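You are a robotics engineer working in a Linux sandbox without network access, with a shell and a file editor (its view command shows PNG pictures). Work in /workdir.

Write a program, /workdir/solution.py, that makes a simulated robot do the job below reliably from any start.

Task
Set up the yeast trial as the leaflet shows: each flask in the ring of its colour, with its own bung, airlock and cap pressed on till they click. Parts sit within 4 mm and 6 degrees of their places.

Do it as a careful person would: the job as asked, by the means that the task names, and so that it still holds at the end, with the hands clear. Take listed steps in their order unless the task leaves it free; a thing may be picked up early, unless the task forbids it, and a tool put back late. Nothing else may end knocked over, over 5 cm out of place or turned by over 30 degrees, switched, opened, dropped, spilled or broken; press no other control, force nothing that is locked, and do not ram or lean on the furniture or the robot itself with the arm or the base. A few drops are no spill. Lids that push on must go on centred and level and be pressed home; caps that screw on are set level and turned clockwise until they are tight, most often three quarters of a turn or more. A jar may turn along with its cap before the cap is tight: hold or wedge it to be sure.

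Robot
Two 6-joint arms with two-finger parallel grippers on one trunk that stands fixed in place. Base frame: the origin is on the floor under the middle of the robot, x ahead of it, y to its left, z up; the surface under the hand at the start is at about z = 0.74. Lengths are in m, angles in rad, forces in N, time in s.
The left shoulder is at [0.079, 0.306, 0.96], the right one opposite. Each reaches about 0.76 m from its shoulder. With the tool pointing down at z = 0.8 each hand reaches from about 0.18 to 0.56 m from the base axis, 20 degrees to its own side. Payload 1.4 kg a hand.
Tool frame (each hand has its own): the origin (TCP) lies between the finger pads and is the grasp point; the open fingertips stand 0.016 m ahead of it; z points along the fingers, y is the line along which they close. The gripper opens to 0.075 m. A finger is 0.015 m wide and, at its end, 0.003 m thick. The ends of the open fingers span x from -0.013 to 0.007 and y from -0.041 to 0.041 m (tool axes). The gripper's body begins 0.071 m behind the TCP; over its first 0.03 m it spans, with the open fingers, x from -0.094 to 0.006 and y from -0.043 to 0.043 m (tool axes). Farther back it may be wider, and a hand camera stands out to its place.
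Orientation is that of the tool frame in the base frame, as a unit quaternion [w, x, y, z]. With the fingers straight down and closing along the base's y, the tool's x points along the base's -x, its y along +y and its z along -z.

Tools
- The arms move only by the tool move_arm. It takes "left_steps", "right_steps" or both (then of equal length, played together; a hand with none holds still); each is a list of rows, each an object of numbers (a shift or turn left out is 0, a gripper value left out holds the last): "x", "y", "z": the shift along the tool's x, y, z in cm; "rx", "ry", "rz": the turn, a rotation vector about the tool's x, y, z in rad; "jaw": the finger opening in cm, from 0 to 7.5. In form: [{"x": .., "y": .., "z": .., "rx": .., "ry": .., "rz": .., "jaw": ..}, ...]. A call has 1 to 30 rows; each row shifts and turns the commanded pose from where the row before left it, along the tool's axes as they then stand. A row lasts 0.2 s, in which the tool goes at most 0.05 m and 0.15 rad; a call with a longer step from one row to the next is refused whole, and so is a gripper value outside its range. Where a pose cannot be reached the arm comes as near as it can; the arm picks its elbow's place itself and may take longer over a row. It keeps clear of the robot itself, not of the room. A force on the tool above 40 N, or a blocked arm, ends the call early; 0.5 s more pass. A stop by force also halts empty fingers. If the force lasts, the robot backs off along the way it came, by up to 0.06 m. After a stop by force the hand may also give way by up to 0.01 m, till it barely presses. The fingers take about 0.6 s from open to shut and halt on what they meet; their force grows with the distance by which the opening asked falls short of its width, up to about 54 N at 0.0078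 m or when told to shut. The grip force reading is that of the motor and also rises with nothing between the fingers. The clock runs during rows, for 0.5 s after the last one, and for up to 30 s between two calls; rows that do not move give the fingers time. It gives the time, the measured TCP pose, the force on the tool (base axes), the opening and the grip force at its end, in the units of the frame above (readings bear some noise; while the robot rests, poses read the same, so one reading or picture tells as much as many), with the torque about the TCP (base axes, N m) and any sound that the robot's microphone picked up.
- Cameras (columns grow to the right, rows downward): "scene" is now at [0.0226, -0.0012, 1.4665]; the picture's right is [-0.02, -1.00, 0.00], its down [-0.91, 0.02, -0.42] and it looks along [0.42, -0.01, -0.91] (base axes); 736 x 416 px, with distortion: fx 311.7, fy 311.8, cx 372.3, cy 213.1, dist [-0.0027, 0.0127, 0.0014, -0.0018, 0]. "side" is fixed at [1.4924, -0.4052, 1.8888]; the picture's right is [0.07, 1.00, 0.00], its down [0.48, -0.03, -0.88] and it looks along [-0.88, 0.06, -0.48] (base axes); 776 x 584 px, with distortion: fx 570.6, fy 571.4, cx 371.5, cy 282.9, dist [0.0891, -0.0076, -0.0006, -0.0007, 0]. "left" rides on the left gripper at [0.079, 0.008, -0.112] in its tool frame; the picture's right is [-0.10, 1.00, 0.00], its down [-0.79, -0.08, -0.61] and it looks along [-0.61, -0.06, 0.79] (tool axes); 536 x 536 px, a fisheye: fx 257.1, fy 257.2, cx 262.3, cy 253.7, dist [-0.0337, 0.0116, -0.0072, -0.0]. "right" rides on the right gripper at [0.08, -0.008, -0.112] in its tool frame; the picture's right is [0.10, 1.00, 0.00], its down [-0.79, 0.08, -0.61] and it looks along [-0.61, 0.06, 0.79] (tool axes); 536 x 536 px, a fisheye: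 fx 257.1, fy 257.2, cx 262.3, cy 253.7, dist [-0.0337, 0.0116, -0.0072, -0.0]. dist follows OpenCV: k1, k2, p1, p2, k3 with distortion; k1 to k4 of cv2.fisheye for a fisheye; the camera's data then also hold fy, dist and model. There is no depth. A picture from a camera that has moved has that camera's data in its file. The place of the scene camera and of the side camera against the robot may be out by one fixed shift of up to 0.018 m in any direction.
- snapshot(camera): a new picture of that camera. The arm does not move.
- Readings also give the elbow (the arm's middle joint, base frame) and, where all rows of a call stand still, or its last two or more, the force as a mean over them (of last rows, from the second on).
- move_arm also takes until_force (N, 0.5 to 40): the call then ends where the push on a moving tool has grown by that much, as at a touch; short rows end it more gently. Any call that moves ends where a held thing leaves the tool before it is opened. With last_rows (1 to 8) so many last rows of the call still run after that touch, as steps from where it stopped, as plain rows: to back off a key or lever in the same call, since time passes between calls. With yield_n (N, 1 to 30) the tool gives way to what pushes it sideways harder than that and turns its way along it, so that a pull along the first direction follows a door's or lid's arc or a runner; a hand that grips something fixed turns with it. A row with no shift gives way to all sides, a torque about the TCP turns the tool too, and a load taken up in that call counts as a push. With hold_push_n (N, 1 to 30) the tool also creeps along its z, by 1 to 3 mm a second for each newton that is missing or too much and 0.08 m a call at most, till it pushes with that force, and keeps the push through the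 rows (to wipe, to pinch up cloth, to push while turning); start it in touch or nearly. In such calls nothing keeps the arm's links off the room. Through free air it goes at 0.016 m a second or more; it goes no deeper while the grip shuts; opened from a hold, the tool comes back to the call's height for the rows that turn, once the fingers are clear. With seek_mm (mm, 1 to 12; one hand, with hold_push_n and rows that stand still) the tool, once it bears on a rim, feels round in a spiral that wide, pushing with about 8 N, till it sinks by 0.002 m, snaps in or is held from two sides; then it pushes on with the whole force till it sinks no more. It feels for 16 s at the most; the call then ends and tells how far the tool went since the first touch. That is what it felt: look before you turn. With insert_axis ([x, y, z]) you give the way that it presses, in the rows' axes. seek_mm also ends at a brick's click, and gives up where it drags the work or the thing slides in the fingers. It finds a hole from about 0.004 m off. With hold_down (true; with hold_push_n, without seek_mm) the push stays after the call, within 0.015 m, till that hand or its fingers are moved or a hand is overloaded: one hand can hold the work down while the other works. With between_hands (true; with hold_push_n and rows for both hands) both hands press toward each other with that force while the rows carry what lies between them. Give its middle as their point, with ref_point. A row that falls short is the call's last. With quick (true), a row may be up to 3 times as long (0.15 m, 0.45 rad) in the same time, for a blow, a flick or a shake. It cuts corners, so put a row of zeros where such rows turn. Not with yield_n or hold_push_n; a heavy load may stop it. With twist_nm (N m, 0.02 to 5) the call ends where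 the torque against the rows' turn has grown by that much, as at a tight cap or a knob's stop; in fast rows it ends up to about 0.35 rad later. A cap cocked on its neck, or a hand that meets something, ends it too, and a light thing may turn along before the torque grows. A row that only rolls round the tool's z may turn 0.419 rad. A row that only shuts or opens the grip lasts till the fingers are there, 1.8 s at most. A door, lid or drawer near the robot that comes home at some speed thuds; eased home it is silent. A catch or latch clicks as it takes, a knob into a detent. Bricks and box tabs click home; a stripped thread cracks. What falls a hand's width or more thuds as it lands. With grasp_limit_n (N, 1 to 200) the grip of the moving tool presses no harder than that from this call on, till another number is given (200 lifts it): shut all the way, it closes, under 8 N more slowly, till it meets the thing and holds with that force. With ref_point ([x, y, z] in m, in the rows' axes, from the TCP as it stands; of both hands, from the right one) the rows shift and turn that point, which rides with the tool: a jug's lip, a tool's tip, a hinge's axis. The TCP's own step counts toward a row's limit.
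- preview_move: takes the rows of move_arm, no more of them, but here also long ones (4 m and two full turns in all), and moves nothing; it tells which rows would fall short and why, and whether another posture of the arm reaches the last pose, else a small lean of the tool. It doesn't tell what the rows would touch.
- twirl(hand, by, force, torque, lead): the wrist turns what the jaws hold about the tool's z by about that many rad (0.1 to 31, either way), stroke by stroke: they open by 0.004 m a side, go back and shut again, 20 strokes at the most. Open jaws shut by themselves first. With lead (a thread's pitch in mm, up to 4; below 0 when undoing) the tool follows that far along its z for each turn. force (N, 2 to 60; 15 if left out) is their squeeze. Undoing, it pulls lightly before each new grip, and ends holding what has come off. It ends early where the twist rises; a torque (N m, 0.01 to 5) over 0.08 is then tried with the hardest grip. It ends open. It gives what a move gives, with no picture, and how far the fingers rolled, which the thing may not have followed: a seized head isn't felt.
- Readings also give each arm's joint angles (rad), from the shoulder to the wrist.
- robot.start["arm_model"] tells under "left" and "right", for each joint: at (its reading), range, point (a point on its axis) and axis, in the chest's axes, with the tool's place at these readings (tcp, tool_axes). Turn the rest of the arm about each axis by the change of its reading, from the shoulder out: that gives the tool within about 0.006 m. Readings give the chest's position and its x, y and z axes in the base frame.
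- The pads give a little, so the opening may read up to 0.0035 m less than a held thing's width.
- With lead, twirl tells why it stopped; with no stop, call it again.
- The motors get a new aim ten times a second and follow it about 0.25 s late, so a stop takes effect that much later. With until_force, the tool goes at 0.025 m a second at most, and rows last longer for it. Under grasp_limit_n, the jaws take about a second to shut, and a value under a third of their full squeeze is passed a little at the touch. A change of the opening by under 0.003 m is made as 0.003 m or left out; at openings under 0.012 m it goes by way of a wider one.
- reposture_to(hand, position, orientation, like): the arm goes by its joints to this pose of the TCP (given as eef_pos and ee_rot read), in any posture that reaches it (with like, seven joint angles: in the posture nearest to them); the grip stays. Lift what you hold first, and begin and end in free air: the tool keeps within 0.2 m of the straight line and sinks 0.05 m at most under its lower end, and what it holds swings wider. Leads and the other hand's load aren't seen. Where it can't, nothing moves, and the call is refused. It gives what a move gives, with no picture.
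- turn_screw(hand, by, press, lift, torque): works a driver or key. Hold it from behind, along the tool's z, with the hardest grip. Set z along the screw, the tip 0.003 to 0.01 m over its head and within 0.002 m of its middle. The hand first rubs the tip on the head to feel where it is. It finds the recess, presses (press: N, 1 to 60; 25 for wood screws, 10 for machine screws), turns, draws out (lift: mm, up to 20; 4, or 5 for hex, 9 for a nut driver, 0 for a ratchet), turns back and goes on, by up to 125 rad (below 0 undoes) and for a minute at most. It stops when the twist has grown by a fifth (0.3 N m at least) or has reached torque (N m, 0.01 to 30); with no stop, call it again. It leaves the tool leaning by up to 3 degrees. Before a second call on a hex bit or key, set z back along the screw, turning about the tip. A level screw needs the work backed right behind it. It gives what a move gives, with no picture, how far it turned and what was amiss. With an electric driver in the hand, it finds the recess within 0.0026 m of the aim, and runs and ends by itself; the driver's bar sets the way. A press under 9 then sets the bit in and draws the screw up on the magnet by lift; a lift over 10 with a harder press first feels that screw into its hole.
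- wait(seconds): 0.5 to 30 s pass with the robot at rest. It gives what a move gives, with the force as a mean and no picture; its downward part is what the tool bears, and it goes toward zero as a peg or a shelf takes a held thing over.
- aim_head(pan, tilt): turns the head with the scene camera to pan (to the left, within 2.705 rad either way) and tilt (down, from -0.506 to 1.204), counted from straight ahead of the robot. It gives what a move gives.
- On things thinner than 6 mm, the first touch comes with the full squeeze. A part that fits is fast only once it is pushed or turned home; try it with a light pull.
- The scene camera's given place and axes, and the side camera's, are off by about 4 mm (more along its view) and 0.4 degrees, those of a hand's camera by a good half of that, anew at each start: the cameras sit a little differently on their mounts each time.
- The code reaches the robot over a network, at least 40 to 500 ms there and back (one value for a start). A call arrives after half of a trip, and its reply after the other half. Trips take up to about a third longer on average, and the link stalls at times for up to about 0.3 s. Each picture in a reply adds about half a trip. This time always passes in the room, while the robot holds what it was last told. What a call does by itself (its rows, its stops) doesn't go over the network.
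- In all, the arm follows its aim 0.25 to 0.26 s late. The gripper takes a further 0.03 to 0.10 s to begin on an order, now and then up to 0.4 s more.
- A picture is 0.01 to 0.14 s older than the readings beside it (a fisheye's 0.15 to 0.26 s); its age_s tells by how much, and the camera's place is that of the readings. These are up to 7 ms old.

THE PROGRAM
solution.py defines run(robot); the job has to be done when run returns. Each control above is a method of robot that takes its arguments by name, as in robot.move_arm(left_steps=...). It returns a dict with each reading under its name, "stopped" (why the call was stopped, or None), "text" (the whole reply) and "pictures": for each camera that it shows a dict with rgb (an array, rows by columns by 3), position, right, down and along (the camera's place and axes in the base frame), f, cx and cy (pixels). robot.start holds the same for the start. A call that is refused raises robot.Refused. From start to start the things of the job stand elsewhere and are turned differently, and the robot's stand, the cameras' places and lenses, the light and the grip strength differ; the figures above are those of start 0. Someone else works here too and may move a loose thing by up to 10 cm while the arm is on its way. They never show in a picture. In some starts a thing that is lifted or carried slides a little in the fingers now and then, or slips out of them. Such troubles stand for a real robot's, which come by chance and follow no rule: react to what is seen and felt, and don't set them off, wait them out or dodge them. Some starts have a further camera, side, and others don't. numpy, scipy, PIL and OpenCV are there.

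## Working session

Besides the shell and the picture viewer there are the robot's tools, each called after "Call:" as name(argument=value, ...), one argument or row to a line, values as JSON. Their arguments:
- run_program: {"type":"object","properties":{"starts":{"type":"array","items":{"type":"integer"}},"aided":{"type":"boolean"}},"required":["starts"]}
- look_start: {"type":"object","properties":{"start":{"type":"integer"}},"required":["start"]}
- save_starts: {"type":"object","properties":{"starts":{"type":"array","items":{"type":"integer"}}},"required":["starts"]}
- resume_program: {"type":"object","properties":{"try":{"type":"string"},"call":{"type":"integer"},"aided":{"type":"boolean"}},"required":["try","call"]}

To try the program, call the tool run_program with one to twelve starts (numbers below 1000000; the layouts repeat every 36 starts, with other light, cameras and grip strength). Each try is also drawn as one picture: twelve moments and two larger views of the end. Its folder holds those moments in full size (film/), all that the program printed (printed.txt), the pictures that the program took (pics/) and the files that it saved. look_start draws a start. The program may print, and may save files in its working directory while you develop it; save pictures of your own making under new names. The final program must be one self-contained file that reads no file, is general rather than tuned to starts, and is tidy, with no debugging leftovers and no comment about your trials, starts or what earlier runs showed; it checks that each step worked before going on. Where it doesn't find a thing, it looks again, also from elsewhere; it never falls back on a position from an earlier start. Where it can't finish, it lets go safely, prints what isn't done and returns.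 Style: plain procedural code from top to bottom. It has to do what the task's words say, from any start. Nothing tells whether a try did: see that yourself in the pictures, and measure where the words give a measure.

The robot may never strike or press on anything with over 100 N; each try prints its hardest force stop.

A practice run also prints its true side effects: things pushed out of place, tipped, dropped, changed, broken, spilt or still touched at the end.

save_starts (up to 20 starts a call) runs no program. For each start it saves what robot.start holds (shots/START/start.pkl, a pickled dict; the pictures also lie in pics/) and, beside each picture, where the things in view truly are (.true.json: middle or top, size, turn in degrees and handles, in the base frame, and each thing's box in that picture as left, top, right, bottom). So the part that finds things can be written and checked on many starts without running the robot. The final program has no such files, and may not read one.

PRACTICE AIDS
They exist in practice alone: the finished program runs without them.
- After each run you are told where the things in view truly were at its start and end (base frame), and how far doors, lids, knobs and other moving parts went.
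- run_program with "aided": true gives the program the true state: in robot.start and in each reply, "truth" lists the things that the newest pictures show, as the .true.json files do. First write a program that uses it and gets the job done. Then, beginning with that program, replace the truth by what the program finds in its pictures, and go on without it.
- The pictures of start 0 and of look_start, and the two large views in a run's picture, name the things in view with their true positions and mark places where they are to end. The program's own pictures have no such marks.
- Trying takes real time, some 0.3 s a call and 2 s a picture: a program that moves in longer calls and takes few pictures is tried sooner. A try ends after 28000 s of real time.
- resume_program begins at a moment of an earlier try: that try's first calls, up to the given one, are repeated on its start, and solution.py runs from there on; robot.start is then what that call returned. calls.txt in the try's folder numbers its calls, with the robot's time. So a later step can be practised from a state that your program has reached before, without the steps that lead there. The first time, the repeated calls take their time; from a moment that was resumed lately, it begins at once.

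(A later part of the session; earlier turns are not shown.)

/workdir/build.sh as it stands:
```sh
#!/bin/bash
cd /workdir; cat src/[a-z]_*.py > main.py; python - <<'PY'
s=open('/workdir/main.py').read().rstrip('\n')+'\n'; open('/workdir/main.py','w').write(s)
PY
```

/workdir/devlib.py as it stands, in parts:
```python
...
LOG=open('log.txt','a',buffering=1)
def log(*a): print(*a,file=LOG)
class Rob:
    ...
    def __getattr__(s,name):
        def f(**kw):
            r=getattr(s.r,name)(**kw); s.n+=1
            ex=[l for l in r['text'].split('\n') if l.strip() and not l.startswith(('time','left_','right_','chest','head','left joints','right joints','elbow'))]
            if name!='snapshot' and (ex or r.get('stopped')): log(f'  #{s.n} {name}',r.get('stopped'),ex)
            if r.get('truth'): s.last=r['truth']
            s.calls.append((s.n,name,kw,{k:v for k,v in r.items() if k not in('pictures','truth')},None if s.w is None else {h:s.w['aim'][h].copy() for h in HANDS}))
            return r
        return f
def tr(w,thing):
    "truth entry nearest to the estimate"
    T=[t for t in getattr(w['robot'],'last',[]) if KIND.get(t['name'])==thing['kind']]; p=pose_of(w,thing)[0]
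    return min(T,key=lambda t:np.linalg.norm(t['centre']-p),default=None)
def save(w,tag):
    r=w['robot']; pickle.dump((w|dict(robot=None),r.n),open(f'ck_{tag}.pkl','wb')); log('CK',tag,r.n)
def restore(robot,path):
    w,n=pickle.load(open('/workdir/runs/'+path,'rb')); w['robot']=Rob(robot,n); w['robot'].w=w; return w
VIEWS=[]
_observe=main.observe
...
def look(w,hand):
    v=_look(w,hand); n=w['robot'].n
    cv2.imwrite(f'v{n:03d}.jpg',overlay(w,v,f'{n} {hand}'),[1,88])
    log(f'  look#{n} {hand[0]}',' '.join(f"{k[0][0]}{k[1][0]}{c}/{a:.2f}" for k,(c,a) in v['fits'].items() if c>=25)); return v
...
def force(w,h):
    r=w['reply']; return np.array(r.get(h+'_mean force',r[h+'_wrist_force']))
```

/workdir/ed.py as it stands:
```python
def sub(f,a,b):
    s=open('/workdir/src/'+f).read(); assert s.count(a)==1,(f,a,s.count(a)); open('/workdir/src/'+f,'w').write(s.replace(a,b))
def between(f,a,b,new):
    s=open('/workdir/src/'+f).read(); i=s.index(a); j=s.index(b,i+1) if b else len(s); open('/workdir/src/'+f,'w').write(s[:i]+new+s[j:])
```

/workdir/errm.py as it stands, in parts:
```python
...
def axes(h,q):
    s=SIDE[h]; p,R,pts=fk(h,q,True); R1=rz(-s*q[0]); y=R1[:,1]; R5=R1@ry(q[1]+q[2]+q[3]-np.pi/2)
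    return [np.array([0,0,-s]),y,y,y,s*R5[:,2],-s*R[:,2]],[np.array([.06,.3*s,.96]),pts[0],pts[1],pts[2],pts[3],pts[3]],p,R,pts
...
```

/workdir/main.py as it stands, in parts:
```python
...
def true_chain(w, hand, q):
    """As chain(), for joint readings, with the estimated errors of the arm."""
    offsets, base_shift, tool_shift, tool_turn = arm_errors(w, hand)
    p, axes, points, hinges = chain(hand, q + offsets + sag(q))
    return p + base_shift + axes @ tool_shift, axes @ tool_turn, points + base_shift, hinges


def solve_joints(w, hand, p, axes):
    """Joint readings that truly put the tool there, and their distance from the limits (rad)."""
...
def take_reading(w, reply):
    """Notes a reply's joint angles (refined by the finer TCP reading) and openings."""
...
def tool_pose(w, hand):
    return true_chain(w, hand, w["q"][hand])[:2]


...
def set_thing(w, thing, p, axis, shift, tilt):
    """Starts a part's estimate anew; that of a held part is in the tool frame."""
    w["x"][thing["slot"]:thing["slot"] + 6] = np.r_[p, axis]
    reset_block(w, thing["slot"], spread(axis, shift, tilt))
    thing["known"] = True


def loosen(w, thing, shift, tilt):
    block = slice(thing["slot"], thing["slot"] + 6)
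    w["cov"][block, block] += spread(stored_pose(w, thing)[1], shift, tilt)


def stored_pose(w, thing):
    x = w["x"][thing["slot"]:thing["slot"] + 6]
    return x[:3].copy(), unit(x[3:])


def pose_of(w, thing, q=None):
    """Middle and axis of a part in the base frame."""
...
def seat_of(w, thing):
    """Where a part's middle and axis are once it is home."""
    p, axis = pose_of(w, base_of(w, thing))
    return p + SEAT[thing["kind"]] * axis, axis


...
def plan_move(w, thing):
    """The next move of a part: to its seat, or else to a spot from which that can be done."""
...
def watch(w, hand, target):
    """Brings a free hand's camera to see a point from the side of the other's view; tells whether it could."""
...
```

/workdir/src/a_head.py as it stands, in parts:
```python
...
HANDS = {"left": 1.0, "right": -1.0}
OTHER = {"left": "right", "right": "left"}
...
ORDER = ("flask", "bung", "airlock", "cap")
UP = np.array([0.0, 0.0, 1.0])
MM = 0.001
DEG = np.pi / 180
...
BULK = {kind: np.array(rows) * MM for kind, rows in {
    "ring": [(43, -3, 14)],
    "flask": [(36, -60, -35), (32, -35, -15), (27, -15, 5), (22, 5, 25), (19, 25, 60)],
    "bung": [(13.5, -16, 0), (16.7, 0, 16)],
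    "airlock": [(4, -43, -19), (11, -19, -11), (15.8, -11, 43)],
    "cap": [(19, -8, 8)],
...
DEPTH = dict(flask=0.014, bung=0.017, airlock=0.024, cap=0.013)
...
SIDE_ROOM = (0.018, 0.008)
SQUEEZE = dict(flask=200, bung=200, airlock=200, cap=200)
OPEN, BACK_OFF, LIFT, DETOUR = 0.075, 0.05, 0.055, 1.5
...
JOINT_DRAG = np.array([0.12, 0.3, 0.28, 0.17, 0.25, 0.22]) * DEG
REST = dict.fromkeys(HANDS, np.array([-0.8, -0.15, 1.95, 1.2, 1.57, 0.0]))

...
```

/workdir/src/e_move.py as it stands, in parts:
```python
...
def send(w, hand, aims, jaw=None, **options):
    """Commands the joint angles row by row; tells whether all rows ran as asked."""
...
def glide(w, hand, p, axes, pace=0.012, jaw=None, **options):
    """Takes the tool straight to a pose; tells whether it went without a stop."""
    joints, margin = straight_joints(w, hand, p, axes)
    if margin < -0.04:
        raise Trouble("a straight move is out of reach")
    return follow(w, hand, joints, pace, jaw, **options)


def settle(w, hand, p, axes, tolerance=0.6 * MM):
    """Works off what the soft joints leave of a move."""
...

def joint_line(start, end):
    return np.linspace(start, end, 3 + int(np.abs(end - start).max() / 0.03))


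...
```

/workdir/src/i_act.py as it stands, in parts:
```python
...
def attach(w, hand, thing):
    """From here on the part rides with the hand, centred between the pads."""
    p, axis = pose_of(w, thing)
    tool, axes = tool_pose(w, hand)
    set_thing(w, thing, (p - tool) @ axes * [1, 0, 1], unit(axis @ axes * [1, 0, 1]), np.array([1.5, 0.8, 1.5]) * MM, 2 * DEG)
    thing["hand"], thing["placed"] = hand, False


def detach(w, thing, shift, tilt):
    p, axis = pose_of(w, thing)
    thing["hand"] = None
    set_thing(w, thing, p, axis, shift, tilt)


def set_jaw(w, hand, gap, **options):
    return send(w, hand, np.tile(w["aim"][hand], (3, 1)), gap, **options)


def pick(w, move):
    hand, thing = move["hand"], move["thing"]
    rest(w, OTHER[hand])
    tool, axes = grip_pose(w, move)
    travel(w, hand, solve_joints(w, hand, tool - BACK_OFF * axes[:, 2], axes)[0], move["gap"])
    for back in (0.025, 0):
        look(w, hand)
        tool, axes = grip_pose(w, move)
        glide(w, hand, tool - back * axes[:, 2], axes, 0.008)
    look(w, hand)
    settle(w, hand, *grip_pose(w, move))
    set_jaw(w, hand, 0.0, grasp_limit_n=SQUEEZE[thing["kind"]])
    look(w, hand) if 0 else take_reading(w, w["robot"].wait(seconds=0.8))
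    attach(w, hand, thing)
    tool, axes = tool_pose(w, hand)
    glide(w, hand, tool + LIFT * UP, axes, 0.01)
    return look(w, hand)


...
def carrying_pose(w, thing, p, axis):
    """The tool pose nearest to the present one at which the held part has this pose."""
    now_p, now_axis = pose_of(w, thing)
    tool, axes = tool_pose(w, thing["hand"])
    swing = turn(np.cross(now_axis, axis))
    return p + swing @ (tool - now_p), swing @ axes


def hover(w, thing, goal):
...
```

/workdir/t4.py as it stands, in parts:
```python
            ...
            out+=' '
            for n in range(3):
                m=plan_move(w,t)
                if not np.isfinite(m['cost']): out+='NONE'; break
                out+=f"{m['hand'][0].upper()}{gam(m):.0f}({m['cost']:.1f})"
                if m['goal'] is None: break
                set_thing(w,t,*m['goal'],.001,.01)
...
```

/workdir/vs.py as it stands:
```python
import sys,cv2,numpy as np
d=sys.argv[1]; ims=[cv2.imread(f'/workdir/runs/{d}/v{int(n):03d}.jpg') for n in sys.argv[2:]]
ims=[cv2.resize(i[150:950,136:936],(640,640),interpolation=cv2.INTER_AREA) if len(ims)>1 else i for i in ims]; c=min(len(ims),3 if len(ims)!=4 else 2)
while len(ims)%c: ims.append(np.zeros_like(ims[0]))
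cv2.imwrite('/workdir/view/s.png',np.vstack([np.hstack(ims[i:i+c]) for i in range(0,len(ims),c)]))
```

```bash
cd /workdir && cut -c1-250 runs/010_start2/log.txt; cat solution.py
```

```text
  look#42 l rr168/0.93 ry192/0.66 rb171/0.54 ar50/0.72 ay110/0.88 cr35/1.00 cy38/1.00
pose -30 15 lever [   0.   -483.33 -256.54  -19.27    2.9    -0.78]
  look#47 l rr115/0.67 ry153/0.46 rb148/0.60 ay126/0.85 cr39/0.97 cy29/1.00
0 F [-2.06  1.26  2.32] T [-0.04  0.04 -0.03] d [ 0.21  0.89 -0.15 -0.29 -0.02  0.08] dq [ 0.   -0.01 -0.01 -0.    0.   -0.  ] tip [ 0.31 -0.19  0.18]
  look#50 l rr115/0.80 ry154/0.54 rb149/0.58 ay126/0.88 cr39/0.97 cy28/1.00
4 F [-0.91  0.82  5.59] T [-0.01  0.04 -0.04] d [ 0.17  1.97  0.92 -0.18 -0.14  0.1 ] dq [ 0.04  0.29 -0.35  0.33  0.05  0.  ] tip [ 0.34 -0.41 -0.23]
  look#53 l rr115/0.85 ry154/0.55 rb148/0.56 ay126/0.88 cr39/0.97 cy27/1.00
8 F [ 0.77 -0.01 10.41] T [ 0.02  0.08 -0.02] d [ 0.17  3.37  1.47  0.4  -0.32  0.12] dq [ 0.04  0.28 -0.16  0.19  0.17  0.  ] tip [ 0.41 -0.38 -0.35]
  look#56 l rr115/0.55 ry154/0.53 rb147/0.56 ay126/0.91 cr39/0.97 cy27/1.00
14 F [ 0.34  0.13 15.6 ] T [ 0.02 -0.01 -0.01] d [ 0.17  5.07  3.1   0.49 -0.53  0.03] dq [ 0.04  0.66 -0.69  0.76  0.28  0.12] tip [ 0.34 -0.34 -0.46]
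  look#59 l rr114/0.62 ry154/0.55 rb148/0.55 ay126/0.85 cr39/1.00 cy26/1.00
20 F [-1.3   1.02 20.95] T [ 0.02 -0.01 -0.01] d [ 0.14  7.2   3.83  1.5  -0.75  0.06] dq [ 0.07  0.6  -0.32  0.42  0.4   0.11] tip [ 0.39 -0.49 -0.74]
  look#62 l rr113/0.43 ry151/0.35 rb148/0.32 ay126/0.59 cr39/0.97 cy26/1.00
26 F [-0.66  0.63 26.26] T [ 0.05 -0.08  0.  ] d [ 0.14  8.93  5.04  1.67 -0.83  0.2 ] dq [ 0.07  0.96 -0.42  0.9   0.38  0.  ] tip [ 0.33 -0.58 -1.46]
  look#65 l rr115/0.63 ry154/0.43 rb146/0.55 ay126/0.77 cr39/0.97 cy26/1.00
14 F [ 0.9  -0.15 15.48] T [ 0.08  0.04 -0.02] d [ 0.14  5.34  2.55  1.04 -0.7   0.15] dq [ 0.07  0.38 -0.14  0.21  0.45  0.  ] tip [ 0.58 -0.3   0.2 ]
  look#68 l rr116/0.63 ry154/0.45 rb147/0.49 ay126/0.75 cr39/0.95 cy26/1.00
0 F [-2.02  1.15  2.17] T [-0.01 -0.01 -0.02] d [ 0.14  0.59  0.4  -0.76 -0.4   0.08] dq [ 0.07  0.29 -0.56  0.46  0.38  0.01] tip [ 0.29 -0.06  0.8 ]
  look#72 l rr140/0.78 ry169/0.59 rb115/0.33 ar80/0.61 ay91/0.81 cr37/0.89
pose -25 50 lever [   0.   -485.74 -310.87 -166.6    -2.01   -1.38]
  look#77 l rr63/0.57 ry74/0.24 rb70/0.04 ar49/0.33 ay47/0.17
0 F [-0.26  0.36  1.7 ] T [ 0.04  0.03 -0.02] d [0.13 0.63 0.12 0.01 0.28 0.13] dq [ 0.    0.01 -0.01 -0.   -0.02  0.01] tip [ 0.2  -0.29  0.43]
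  look#80 l rr65/0.46 ry74/0.30 rb69/0.25 ar46/0.22 ay47/0.06
4 F [-0.35  0.47  4.59] T [-0.01 -0.04  0.05] d [0.13 1.86 0.92 4.13 0.21 0.17] dq [ 0.    0.17  0.08 -0.31  0.1   0.  ] tip [ 0.79 -0.15  0.01]
  look#83 l rr65/0.40 ry74/0.45 rb70/0.21 ar48/0.17 ay47/0.00
8 F [ 0.39 -0.23  8.93] T [ 0.05 -0.06  0.02] d [0.13 3.17 1.62 8.06 0.09 0.03] dq [ 0.    0.25  0.26 -0.42  0.26  0.18] tip [-0.06 -0.07 -1.95]
  #84 move_arm stopped in row 4 (left hand): the arm was blocked (hand on something outside); the commanded pose is now the measured one ['stops so far: 1', 'stopped in row 4 (left hand): the arm was blocked (hand on something outside); the commanded
  #85 wait None ['stops so far: 1']
  look#86 l rr63/0.52 ry74/0.19 rb80/0.00 ar52/0.52 ay55/0.11
14 F [-0.07  0.14  0.17] T [-0.06 -0.08 -0.01] d [ 0.08  0.02 -0.05 -1.16  0.   -0.  ] dq [ 0.    0.13  0.21 -0.95  0.2   0.18] tip [ 2.02 -1.25  0.76]
import sys; sys.path.insert(0,'/workdir')
from devlib import *
K=np.array([80,80,80,10,10,10.])
def run(robot):
    w=restore(robot,'009_start2/ck_survey.pkl'); r=w['robot']; h='left'
    c=pose_of(w,w['things']['ring','yellow'])[0]
    for hd,pt in ((-30,15),(-25,50),(10,35)):
        A=tool_axes(hd*DEG,pt*DEG); p=c*[1,1,0]+PLATE*UP-A@[.005,0,.016]
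        travel(w,h,solve_joints(w,h,p+.06*UP,A)[0],0.0); look(w,h); glide(w,h,p+.005*UP,A,.006); glide(w,h,p-.003*UP,A,.003)
        q0=w['q'][h].copy(); a0=w['aim'][h].copy(); tip=tool_pose(w,h)[0]+A@[.005,0,.016]; _,_,P,H=true_chain(w,h,q0); J=np.cross(H,tip-P); log('pose',hd,pt,'lever',J[:,2]*1000); last=a0
        for F in (0,4,8,14,20,26,14,0):
            a=a0+J@(-F*UP)/K; send(w,h,np.linspace(last,a,5)[1:]); last=a; look(w,h)
            t,R=tool_pose(w,h); log(F,'F',force(w,h),'T',np.array(w['reply'][h+'_torque']),'d',(w['aim'][h]-w['q'][h])/DEG,'dq',(w['q'][h]-q0)/DEG,'tip',(t+R@[.005,0,.016]-tip)*1000)
        glide(w,h,p+.06*UP,A)
    pickle.dump(r.calls,open('calls.pkl','wb'))
```

```bash
cd /workdir && python - <<'EOF'
import cv2,numpy as np
ims=[cv2.imread(f'runs/010_start2/v{n:03d}.jpg')[40:640,36:1036] for n in (42,47,72,77)]
cv2.imwrite('view/s.png',np.vstack([np.hstack(ims[:2]),np.hstack(ims[2:])]))
EOF
```

```text
(no output)
```

View /workdir/view/s.png

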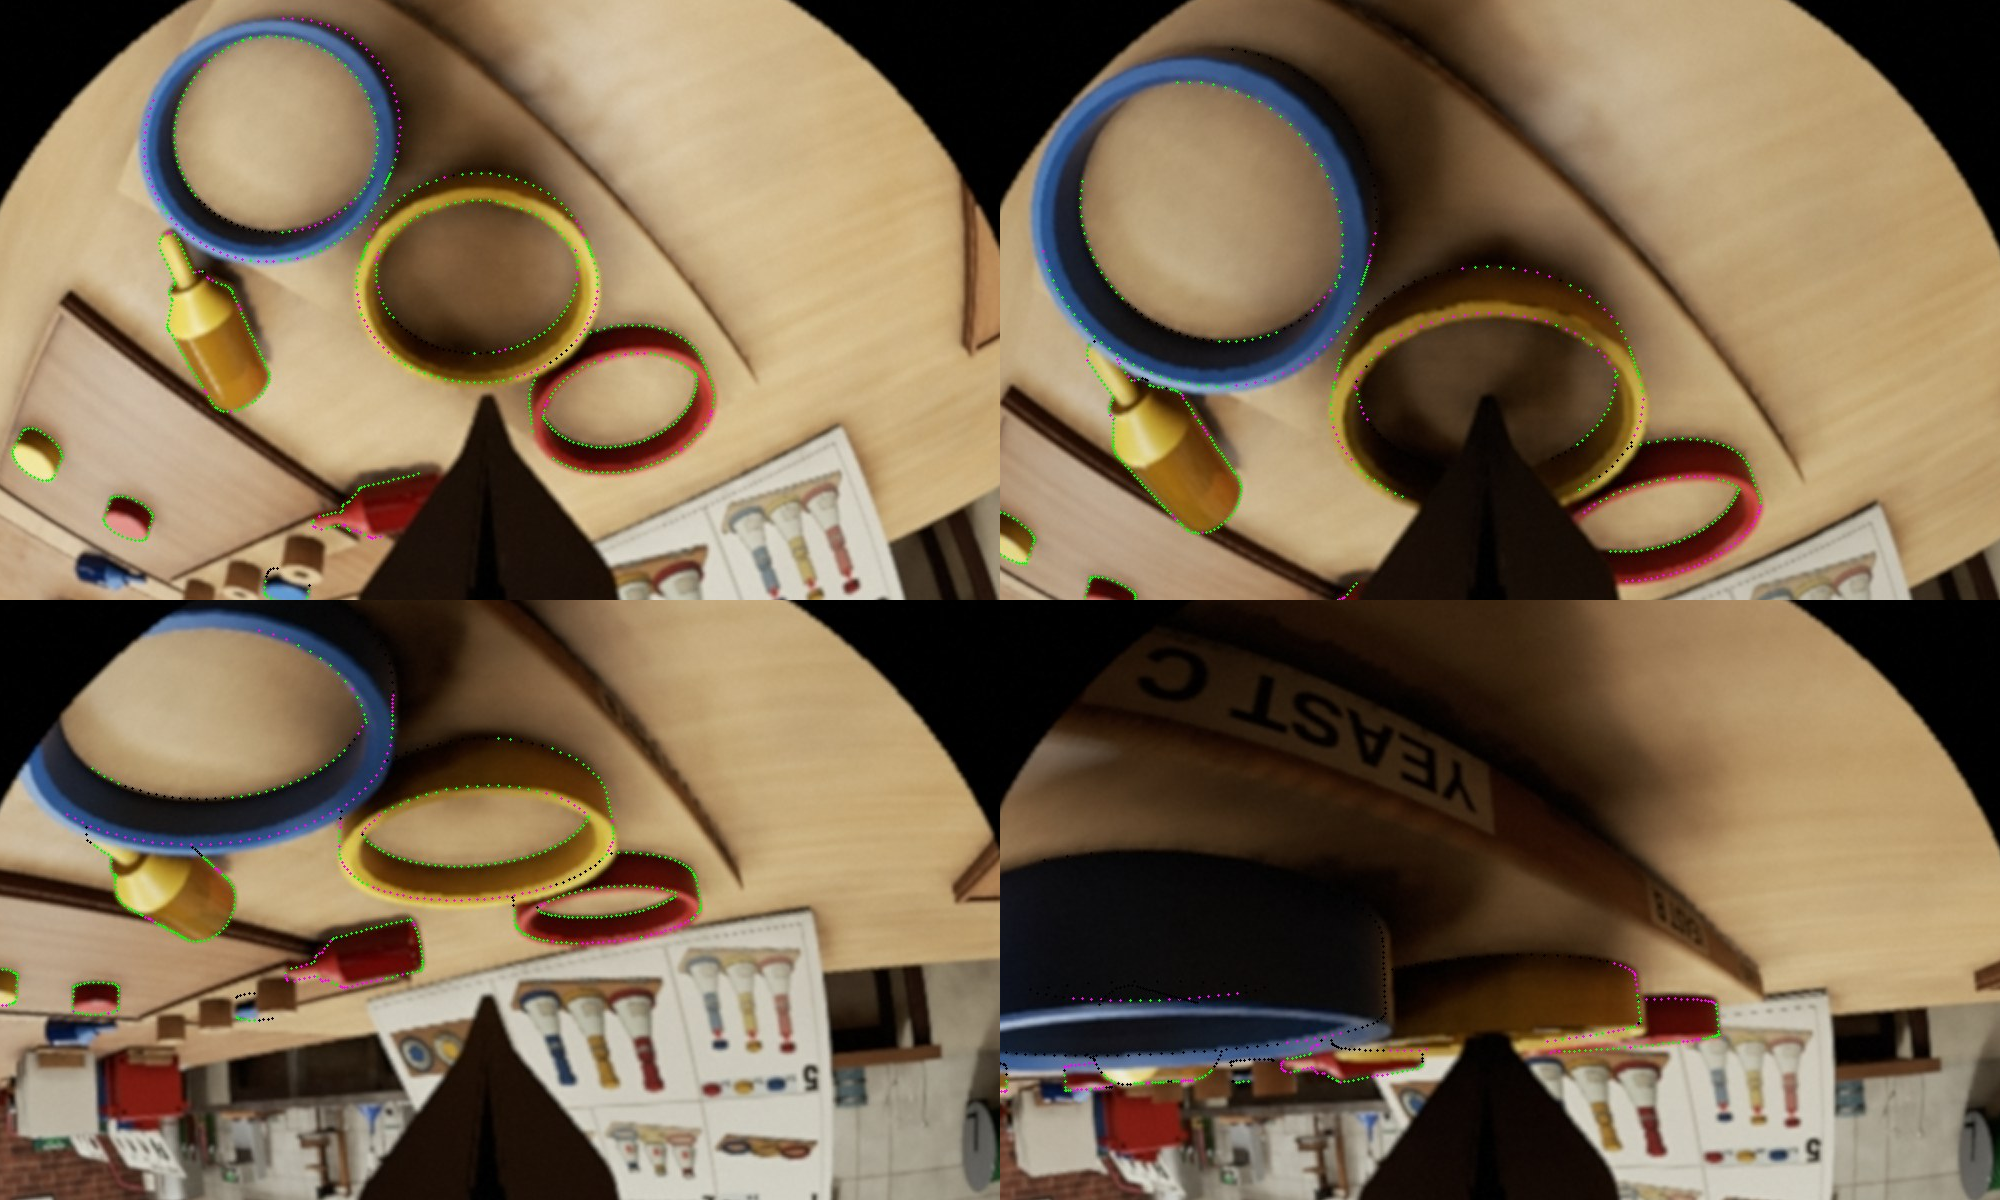

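```bash
cd /workdir && python - <<'EOF'
import sys; sys.path.insert(0,'/workdir')
from ed import *
sub('a_head.py','REST = dict','STIFFNESS = np.array([80.0, 80.0, 80.0, 10.0, 10.0, 10.0])\nREST = dict')
sub('a_head.py','SQUEEZE = ','WEIGHT = dict(flask=2.4, bung=0.2, airlock=0.2, cap=0.05)\nSQUEEZE = ')
sub('e_move.py','def joint_line(','''def strain(w, hand, q, point, force):
    """How far the soft joints' aims must lie from their angles to push on a point with a force."""
    points, hinges = true_chain(w, hand, q)[2:]
    return np.cross(hinges, point - points) @ force / STIFFNESS


def shift_aim(w, hand, aim, **options):
    """Eases the joints' aims to new values."""
    rows = 2 + int(np.abs(aim - w["aim"][hand]).max() / (1.2 * DEG))
    drag = w["drag"][hand]
    done = send(w, hand, np.linspace(w["aim"][hand], aim, rows + 1)[1:], **options)
    w["drag"][hand] = drag * done
    return done


def relax(w, hand):
    """Takes all strain off the joints, so that the hand does not spring when it lets go."""
    shift_aim(w, hand, w["read"][hand])
    w["drag"][hand] = np.zeros(6)


def joint_line(''')
sub('i_act.py','''    look(w, hand) if 0 else take_reading(w, w["robot"].wait(seconds=0.8))
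    attach(w, hand, thing)
''','''    take_reading(w, w["robot"].wait(seconds=0.8))
    attach(w, hand, thing)
    shift_aim(w, hand, w["aim"][hand] + strain(w, hand, w["q"][hand], pose_of(w, thing)[0], WEIGHT[thing["kind"]] * UP))
''')
s=open('devlib.py').read()
s=s.replace("    cv2.imwrite(f'v{n:03d}.jpg'","    pickle.dump(({k:x for k,x in v.items() if k in('hand','q','gap','fits')}|dict(picture={k:x for k,x in v['picture'].items() if k!='rgb'}),cv2.imencode('.png',v['picture']['rgb'])[1],w|dict(robot=None,cov=None if not FULL else w['cov'])),open(f'v{n:03d}.pkl','wb'))\n    cv2.imwrite(f'v{n:03d}.jpg'").replace("VIEWS=[]","FULL=True")
s=s.replace("ex=[l for l","ex=[l[:260] for l").replace("'elbow'))]","'elbow','stops so far'))]")
open('devlib.py','w').write(s)
EOF
./build.sh; cat > solution.py <<'EOF'
import sys; sys.path.insert(0,'/workdir')
from devlib import *
def ts(w,t):
    x=tr(w,t); return x and (x['centre'],x['tilt'],x['foot_top_z'])
def rel(w,t): return np.r_[(pose_of(w,t)[0]-seat_of(w,t)[0])*1000,(pose_of(w,t)[1]-seat_of(w,t)[1])[:2]/DEG]
def run(robot):
    w=restore(robot,'009_start2/ck_survey.pkl'); r=w['robot']
    for kind in ORDER:
        t=w['things'][kind,'blue']
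        m=plan_move(w,t); h=m['hand']; o=OTHER[h]; log('==',kind,h,m['cost'],m['grip'],m['goal'])
        pick(w,m); log('gap',w['gap'],w['reply'][h+'_finger_force'],stored_pose(w,t)[0]*1000,stored_pose(w,t)[1],ts(w,t))
        gap=hover(w,t,seat_of(w,t)); look(w,h); D=DEPTH[kind]
        p,a=seat_of(w,t); glide(w,h,*carrying_pose(w,t,p+(D+.012)*UP,a),.008)
        log('watch',watch(w,o,p+(BULK[kind][0,1]+D+(.03 if kind=='flask' else 0))*UP)); look(w,o); look(w,h); log(stored_pose(w,t)[0]*1000,stored_pose(w,t)[1],ts(w,t))
        p,a=seat_of(w,t); settle(w,h,*carrying_pose(w,t,p+(D+.004)*UP,a)); look(w,o); log('miss',rel(w,t),ts(w,t)); save(w,'hover_'+kind)
        p,a=seat_of(w,t); goal=carrying_pose(w,t,p,a); qs=solve_joints(w,h,*goal)[0]+w['read'][h]-w['q'][h]
        glide(w,h,*carrying_pose(w,t,p+D/2*UP,a),.003); look(w,o); log('half',rel(w,t),force(w,h),ts(w,t))
        glide(w,h,*goal,.003); look(w,o); log('down',rel(w,t),force(w,h),ts(w,t)); log('per N',strain(w,h,qs,p,-UP)/DEG)
        for F in (0,2,4,6,8,10,12,14,17,20,24) if kind!='flask' else (0,1):
            ok=shift_aim(w,h,qs+strain(w,h,qs,p,-F*UP)); heard='click' in w['reply']['text']; take_reading(w,r.wait(seconds=.5)); heard|='click' in w['reply']['text']; log(F,rel(w,t),force(w,h),(w['aim'][h]-w['read'][h])/DEG)
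            if heard or not ok: break
        relax(w,h); loosen(w,t,2*MM,2*DEG); look(w,o); log('relaxed',rel(w,t),ts(w,t))
        set_jaw(w,h,gap); detach(w,t,MM,DEG); t['placed']=True; tool,axes=tool_pose(w,h); glide(w,h,tool-BACK_OFF*axes[:,2],axes); look(w,h); look(w,o); log('end',rel(w,t),ts(w,t)); save(w,'done_'+kind)
EOF
```

```text
(no output)
```

Call:
resume_program(
  try="009_start2",
  call=39,
  aided=true,
)

```text
start 2: the program crashed; ended at 211 s after 125 calls; force stops 0; side effects: yt bung blue on the floor; picture: runs/011_start2/film.png
truly, at the start (base frame, m): flask carrier middle [0.521, 0.106, 0.755], turned -169.0 degrees; trial flask middle [0.614, 0.518, 0.809], turned 172.0 degrees; trial flask middle [0.576, 0.406, 0.809], turned -50.0 degrees; trial flask middle [0.522, 0.549, 0.809], turned -88.0 degrees; bored bung middle [0.368, 0.445, 0.756], turned -117.0 degrees; airlock middle [0.611, -0.037, 0.757], turned 160.0 degrees; dust cap middle [0.507, -0.209, 0.757], turned -11.0 degrees; bored bung middle [0.455, 0.512, 0.765], turned -6.0 degrees; airlock middle [0.461, 0.007, 0.756], turned -123.0 degrees; dust cap middle [0.418, -0.196, 0.757], turned -17.0 degrees; bored bung middle [0.447, 0.379, 0.765], turned 167.0 degrees; airlock middle [0.535, -0.353, 0.756], turned -42.0 degrees; dust cap middle [0.652, -0.191, 0.757], turned 26.0 degrees; parts board middle [0.547, -0.192, 0.759], turned -93.0 degrees; parts board middle [0.545, 0.467, 0.746], turned -88.0 degrees
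truly, at the end (base frame, m): flask carrier middle [0.521, 0.106, 0.755], turned -169.0 degrees; trial flask middle [0.614, 0.518, 0.809], turned 172.0 degrees; trial flask middle [0.576, 0.406, 0.809], turned -50.0 degrees; trial flask middle [0.522, 0.546, 0.809], turned -86.0 degrees; bored bung middle [0.368, 0.445, 0.756], turned -117.0 degrees; airlock middle [0.611, -0.037, 0.757], turned 160.0 degrees; dust cap middle [0.507, -0.209, 0.757], turned -11.0 degrees; bored bung middle [0.455, 0.512, 0.765], turned -6.0 degrees; airlock middle [0.461, 0.007, 0.756], turned -123.0 degrees; dust cap middle [0.418, -0.196, 0.757], turned -17.0 degrees; bored bung middle [-0.236, 0.305, 0.015], turned -86.0 degrees; airlock middle [0.535, -0.353, 0.756], turned -42.0 degrees; dust cap middle [0.652, -0.191, 0.757], turned 26.0 degrees; parts board middle [0.547, -0.192, 0.759], turned -93.0 degrees; parts board middle [0.545, 0.467, 0.746], turned -88.0 degrees; leaflet middle [0.854, 0.039, 0.873], turned -82.0 degrees
Traceback (most recent call last):
  File "solution.py", line 10, in run
    m=plan_move(w,t); h=m['hand']; o=OTHER[h]; log('==',kind,h,m['cost'],m['grip'],m['goal'])
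                        ~^^^^^^^^
KeyError: 'hand'
```

```bash
cd /workdir && grep -v "look#" runs/011_start2/log.txt | cut -c1-260
```

```text
== flask left 0.21132637916226968 [array([[0.02, 0.  , 0.04]]), array([[-0.61,  0.  , -0.79]]), array([0.])] None
  #56 move_arm stopped in row 7 (left hand): the held thing left the tool; the commanded pose is now the measured one ['stopped in row 7 (left hand): the held thing left the tool; the commanded pose is now the measured one']
gap {'left': 0.0, 'right': 0.075} 38.0 [22.41  0.   39.81] [-0.61  0.   -0.79] ([0.522, 0.546, 0.809], 0, [0.749, 0.869])
watch True
[22.41  0.   39.81] [-0.61  0.   -0.79] ([0.576, 0.406, 0.809], 0, [0.749, 0.869])
miss [ 0.32 -0.33 19.31  0.09 -0.04] ([0.576, 0.406, 0.809], 0, [0.749, 0.869])
CK hover_flask 73
half [ 1.18 -0.74  6.04 -0.17  0.1 ] [-0.37 -0.09  0.88] ([0.576, 0.406, 0.809], 0, [0.749, 0.869])
down [ 1.18  0.07 -1.35 -0.25  0.14] [-0.21 -0.34  0.87] ([0.576, 0.406, 0.809], 0, [0.749, 0.869])
per N [ 0.    0.29  0.22  0.56 -0.2   0.  ]
0 [ 0.52  0.46 -1.37 -0.07  0.03] [-0.86  0.89 -0.49] [ 0.05 -0.11 -0.21  0.43  0.02  0.04]
1 [-1.85  2.3  -2.78  0.38 -0.36] [ 0.26 -0.51  0.86] [ 0.01  0.18 -0.12  0.56 -0.19  0.17]
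relaxed [-1.45  2.03 -2.59  0.29 -0.3 ] ([0.576, 0.406, 0.809], 0, [0.749, 0.869])
end [-1.87  2.32 -3.12  0.29 -0.3 ] ([0.576, 0.406, 0.809], 0, [0.749, 0.869])
CK done_flask 92
== bung left 0.3668408343243237 [array([[0.01, 0.  , 0.02]]), array([[-0.5 ,  0.  , -0.87]]), array([0.])] None
gap {'left': 0.0246, 'right': 0.075} 50.6 [ 4.2   1.92 20.56] [-0.5   0.03 -0.86] ([0.445, 0.38, 0.819], 0, [0.803, 0.835])
watch True
[ 4.31  2.32 20.61] [-0.5   0.05 -0.86] ([0.426, 0.084, 0.899], 3, [0.882, 0.917])
miss [ 0.29  0.7  19.81  0.13 -0.44] ([0.427, 0.086, 0.889], 3, [0.872, 0.906])
CK hover_bung 127
half [-0.4  -0.64  9.61  0.02  0.06] [ 0.05 -0.13  0.86] ([0.427, 0.085, 0.879], 3, [0.862, 0.896])
down [-1.46  0.75 -3.03  0.43 -0.48] [-1.38  0.55 -0.36] ([0.426, 0.087, 0.866], 3, [0.849, 0.883])
per N [ 0.    0.29  0.23  0.5  -0.07  0.03]
0 [-0.98  0.39 -2.73  0.32 -0.4 ] [-0.62  0.25 -0.54] [ 0.04 -0.18 -0.33  0.19 -0.15 -0.11]
2 [-5.47  3.15 -6.91  1.29 -0.99] [ 0.4  -0.18  0.62] [-0.06  0.25 -0.29  0.61 -0.3  -0.06]
4 [-13.47   6.57 -14.75   3.42  -1.9 ] [-0.59  0.28  0.11] [ 0.09  0.13 -0.01  0.17 -0.07 -0.  ]
6 [-20.11   9.88 -21.57   5.06  -2.69] [ 0.07 -0.3   0.86] [0.12 0.16 0.06 0.28 0.   0.06]
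8 [-29.69  15.5  -31.23   7.32  -4.04] [-0.34  0.46 -0.56] [ 0.07 -0.08 -0.07 -0.   -0.12  0.1 ]
10 [-33.67  17.77 -34.2    8.34  -4.51] [0.15 0.02 0.75] [ 0.02  0.2   0.31  0.23 -0.12  0.16]
12 [-44.68  23.3  -43.58  10.78  -5.71] [-0.59  0.44 -0.39] [ 0.09 -0.02  0.03 -0.03 -0.02  0.15]
14 [-49.66  26.33 -47.73  11.75  -6.31] [0.12 0.   0.56] [ 0.08  0.29 -0.02  0.57 -0.17  0.2 ]
17 [-62.4   32.54 -56.59  14.65  -7.63] [ 0.13 -0.21  0.48] [0.15 0.16 0.16 0.25 0.04 0.28]
20 [-76.04  40.44 -65.47  17.51  -9.19] [-1.01  1.01  0.24] [ 0.05  0.03  0.08  0.04 -0.13  0.13]
24 [-92.88  49.88 -75.37  20.74 -10.95] [-1.01  0.52 -0.9 ] [ 0.08  0.08 -0.21  0.32 -0.21  0.24]
relaxed [-93.96  50.41 -75.99  19.78 -10.78] ([0.335, 0.136, 0.794], 23, [0.771, 0.817])
  #159 move_arm None ['heard: thud']
  #160 move_arm None ['heard: thud, thud']
end [-94.01  50.4  -76.    19.79 -10.78] ([0.368, 0.445, 0.756], 0, [0.74, 0.772])
CK done_bung 164
```

```bash
cd /workdir && head -n 8 runs/011_start2/log.txt | cut -c1-200; grep -A6 "== bung" runs/011_start2/log.txt | cut -c1-200; sed -n 48,58p runs/011_start2/calls.txt | tr '\n' ';'; ls runs/011_start2/*.jpg | tr '\n' ' ' | sed 's#runs/011_start2/##g'
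```

```text
== flask left 0.21132637916226968 [array([[0.02, 0.  , 0.04]]), array([[-0.61,  0.  , -0.79]]), array([0.])] None
  look#42 l fr29/0.97 fy48/0.94 fb58/0.88 by77/0.87
  look#45 l fy54/0.94 fb68/0.79 by90/0.91
  look#48 l fy60/0.97 fb74/0.95 by101/0.97
  #56 move_arm stopped in row 7 (left hand): the held thing left the tool; the commanded pose is now the measured one ['stopped in row 7 (left hand): the held thing left the tool; the commanded pose i
  look#58 l fr48/0.96 fy49/0.92 fb46/0.00
gap {'left': 0.0, 'right': 0.075} 38.0 [22.41  0.   39.81] [-0.61  0.   -0.79] ([0.522, 0.546, 0.809], 0, [0.749, 0.869])
  look#61 l rr54/0.93 ry35/0.77 rb126/0.84 fy30/0.97 fb46/0.00 ar60/0.92 ay96/0.89 cr35/1.00
== bung left 0.3668408343243237 [array([[0.01, 0.  , 0.02]]), array([[-0.5 ,  0.  , -0.87]]), array([0.])] None
  look#96 l br71/0.99 bb81/0.99
  look#99 l br76/0.97 bb96/0.99
  look#102 l br83/0.96 bb109/0.90
  look#112 l fy31/1.00 br71/0.99 by44/0.89 bb64/0.52
gap {'left': 0.0246, 'right': 0.075} 50.6 [ 4.2   1.92 20.56] [-0.5   0.03 -0.86] ([0.445, 0.38, 0.819], 0, [0.803, 0.835])
  look#115 l rr128/0.88 ry122/0.68 rb125/0.67 fb25/0.24 bb66/0.58 ar33/0.73 ay76/0.92 cy33/0.94
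48 62.0 s snapshot;49 63.3 s move_arm;50 64.4 s move_arm;51 65.4 s move_arm;52 66.4 s move_arm;53 67.9 s move_arm;54 69.3 s wait;55 70.5 s move_arm;56 73.1 s move_arm;57 74.2 s wait;58 74.3 s snapshot;v042.jpg v045.jpg v048.jpg v058.jpg v061.jpg v065.jpg v067.jpg v073.jpg v076.jpg v079.jpg v086.jpg v090.jpg v092.jpg v096.jpg v099.jpg v102.jpg v112.jpg v115.jpg v119.jpg v121.jpg v127.jpg v130.jpg v133.jpg v158.jpg v162.jpg v164.jpg 
```

```bash
cd /workdir && python vs.py 011_start2 48 58 102 112 121 127
```

```text
(no output)
```

View /workdir/view/s.png

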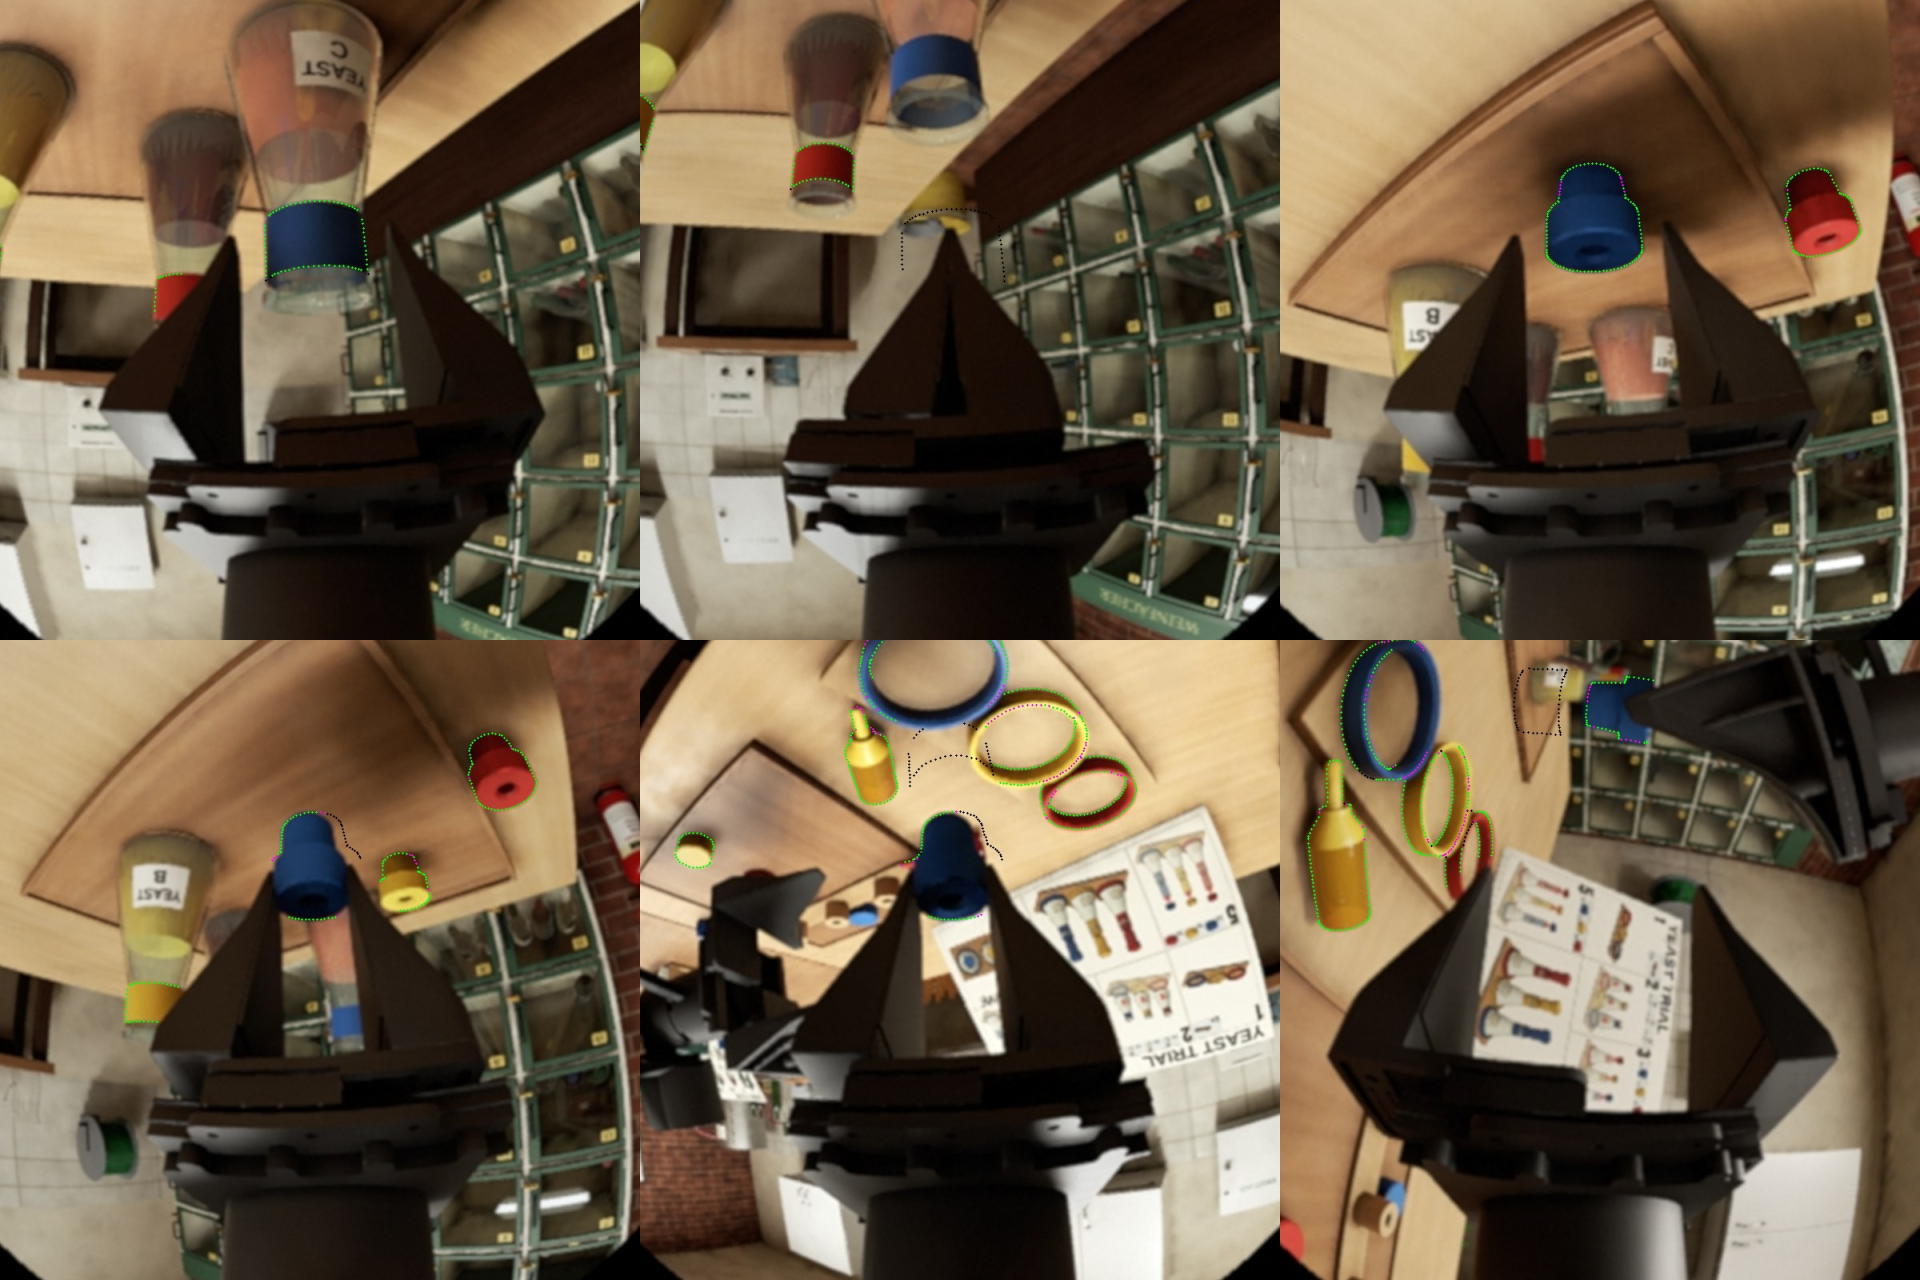

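```bash
cd /workdir && python - <<'EOF'
import sys; sys.path.insert(0,'/workdir')
from ed import *
sub('a_head.py','SQUEEZE = dict(flask=200, bung=200, airlock=200, cap=200)','SQUEEZE = dict(flask=200, bung=16, airlock=25, cap=16)')
s=open('devlib.py').read()
s=s.replace("            if r.get('truth'): s.last=r['truth']\n","""            if r.get('truth'): s.last=r['truth']
            if name in('move_arm','wait'): print(s.n,name,{k:len(v) if 'steps' in k else v for k,v in kw.items()},r['time'],*[f"{h[0]} {r[h+'_eef_pos']} g{r[h+'_opening']} f{r[h+'_finger_force']} F{r[h+'_wrist_force']}" for h in HANDS if name=='wait' or h+'_steps' in kw],ex,file=CALLS)
""").replace("def log(","CALLS=open('c.txt','a',buffering=1)\ndef log(")
open('devlib.py','w').write(s)
s=open('solution.py').read()
s=s.replace("""        pick(w,m); log(""","""        for n in range(3):
            old=pose_of(w,t); pick(w,m)
            if w['gap'][h]>.015: break
            log('SLIP',ts(w,t)); t['hand']=None; set_thing(w,t,*old,4*MM,2*DEG); set_jaw(w,h,OPEN); look(w,h); m=plan_move(w,t); h=m['hand']; o=OTHER[h]
        log(""")
s=s.replace("            if heard or not ok: break","            if heard or not ok or abs(rel(w,t)[:3]).max()>12: break")
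open('solution.py','w').write(s)
EOF
./build.sh
```

```text
(no output)
```

Call:
resume_program(
  try="009_start2",
  call=39,
  aided=true,
)

```text
start 2: the program crashed; ended at 208 s after 122 calls; force stops 0; side effects: none; picture: runs/012_start2/film.png
truly, at the start (base frame, m): flask carrier middle [0.521, 0.106, 0.755], turned -169.0 degrees; trial flask middle [0.614, 0.518, 0.809], turned 172.0 degrees; trial flask middle [0.576, 0.406, 0.809], turned -50.0 degrees; trial flask middle [0.522, 0.549, 0.809], turned -88.0 degrees; bored bung middle [0.368, 0.445, 0.756], turned -117.0 degrees; airlock middle [0.611, -0.037, 0.757], turned 160.0 degrees; dust cap middle [0.507, -0.209, 0.757], turned -11.0 degrees; bored bung middle [0.455, 0.512, 0.765], turned -6.0 degrees; airlock middle [0.461, 0.007, 0.756], turned -123.0 degrees; dust cap middle [0.418, -0.196, 0.757], turned -17.0 degrees; bored bung middle [0.447, 0.379, 0.765], turned 167.0 degrees; airlock middle [0.535, -0.353, 0.756], turned -42.0 degrees; dust cap middle [0.652, -0.191, 0.757], turned 26.0 degrees; parts board middle [0.547, -0.192, 0.759], turned -93.0 degrees; parts board middle [0.545, 0.467, 0.746], turned -88.0 degrees
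truly, at the end (base frame, m): flask carrier middle [0.523, 0.106, 0.755], turned -169.0 degrees; trial flask middle [0.614, 0.518, 0.809], turned 172.0 degrees; trial flask middle [0.576, 0.406, 0.809], turned -50.0 degrees; trial flask middle [0.433, 0.086, 0.814], turned -115.0 degrees; bored bung middle [0.368, 0.445, 0.756], turned -117.0 degrees; airlock middle [0.611, -0.037, 0.757], turned 160.0 degrees; dust cap middle [0.507, -0.209, 0.757], turned -11.0 degrees; bored bung middle [0.455, 0.512, 0.765], turned -6.0 degrees; airlock middle [0.461, 0.007, 0.756], turned -123.0 degrees; dust cap middle [0.418, -0.196, 0.757], turned -17.0 degrees; bored bung middle [0.433, 0.085, 0.872], turned 78.0 degrees; airlock middle [0.535, -0.353, 0.756], turned -42.0 degrees; dust cap middle [0.652, -0.191, 0.757], turned 26.0 degrees; parts board middle [0.547, -0.192, 0.759], turned -93.0 degrees; leaflet middle [0.854, 0.039, 0.873], turned -82.0 degrees; parts board middle [0.545, 0.467, 0.746], turned -88.0 degrees
Traceback (most recent call last):
  File "solution.py", line 10, in run
    m=plan_move(w,t); h=m['hand']; o=OTHER[h]; log('==',kind,h,m['cost'],m['grip'],m['goal'])
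                        ~^^^^^^^^
KeyError: 'hand'
```

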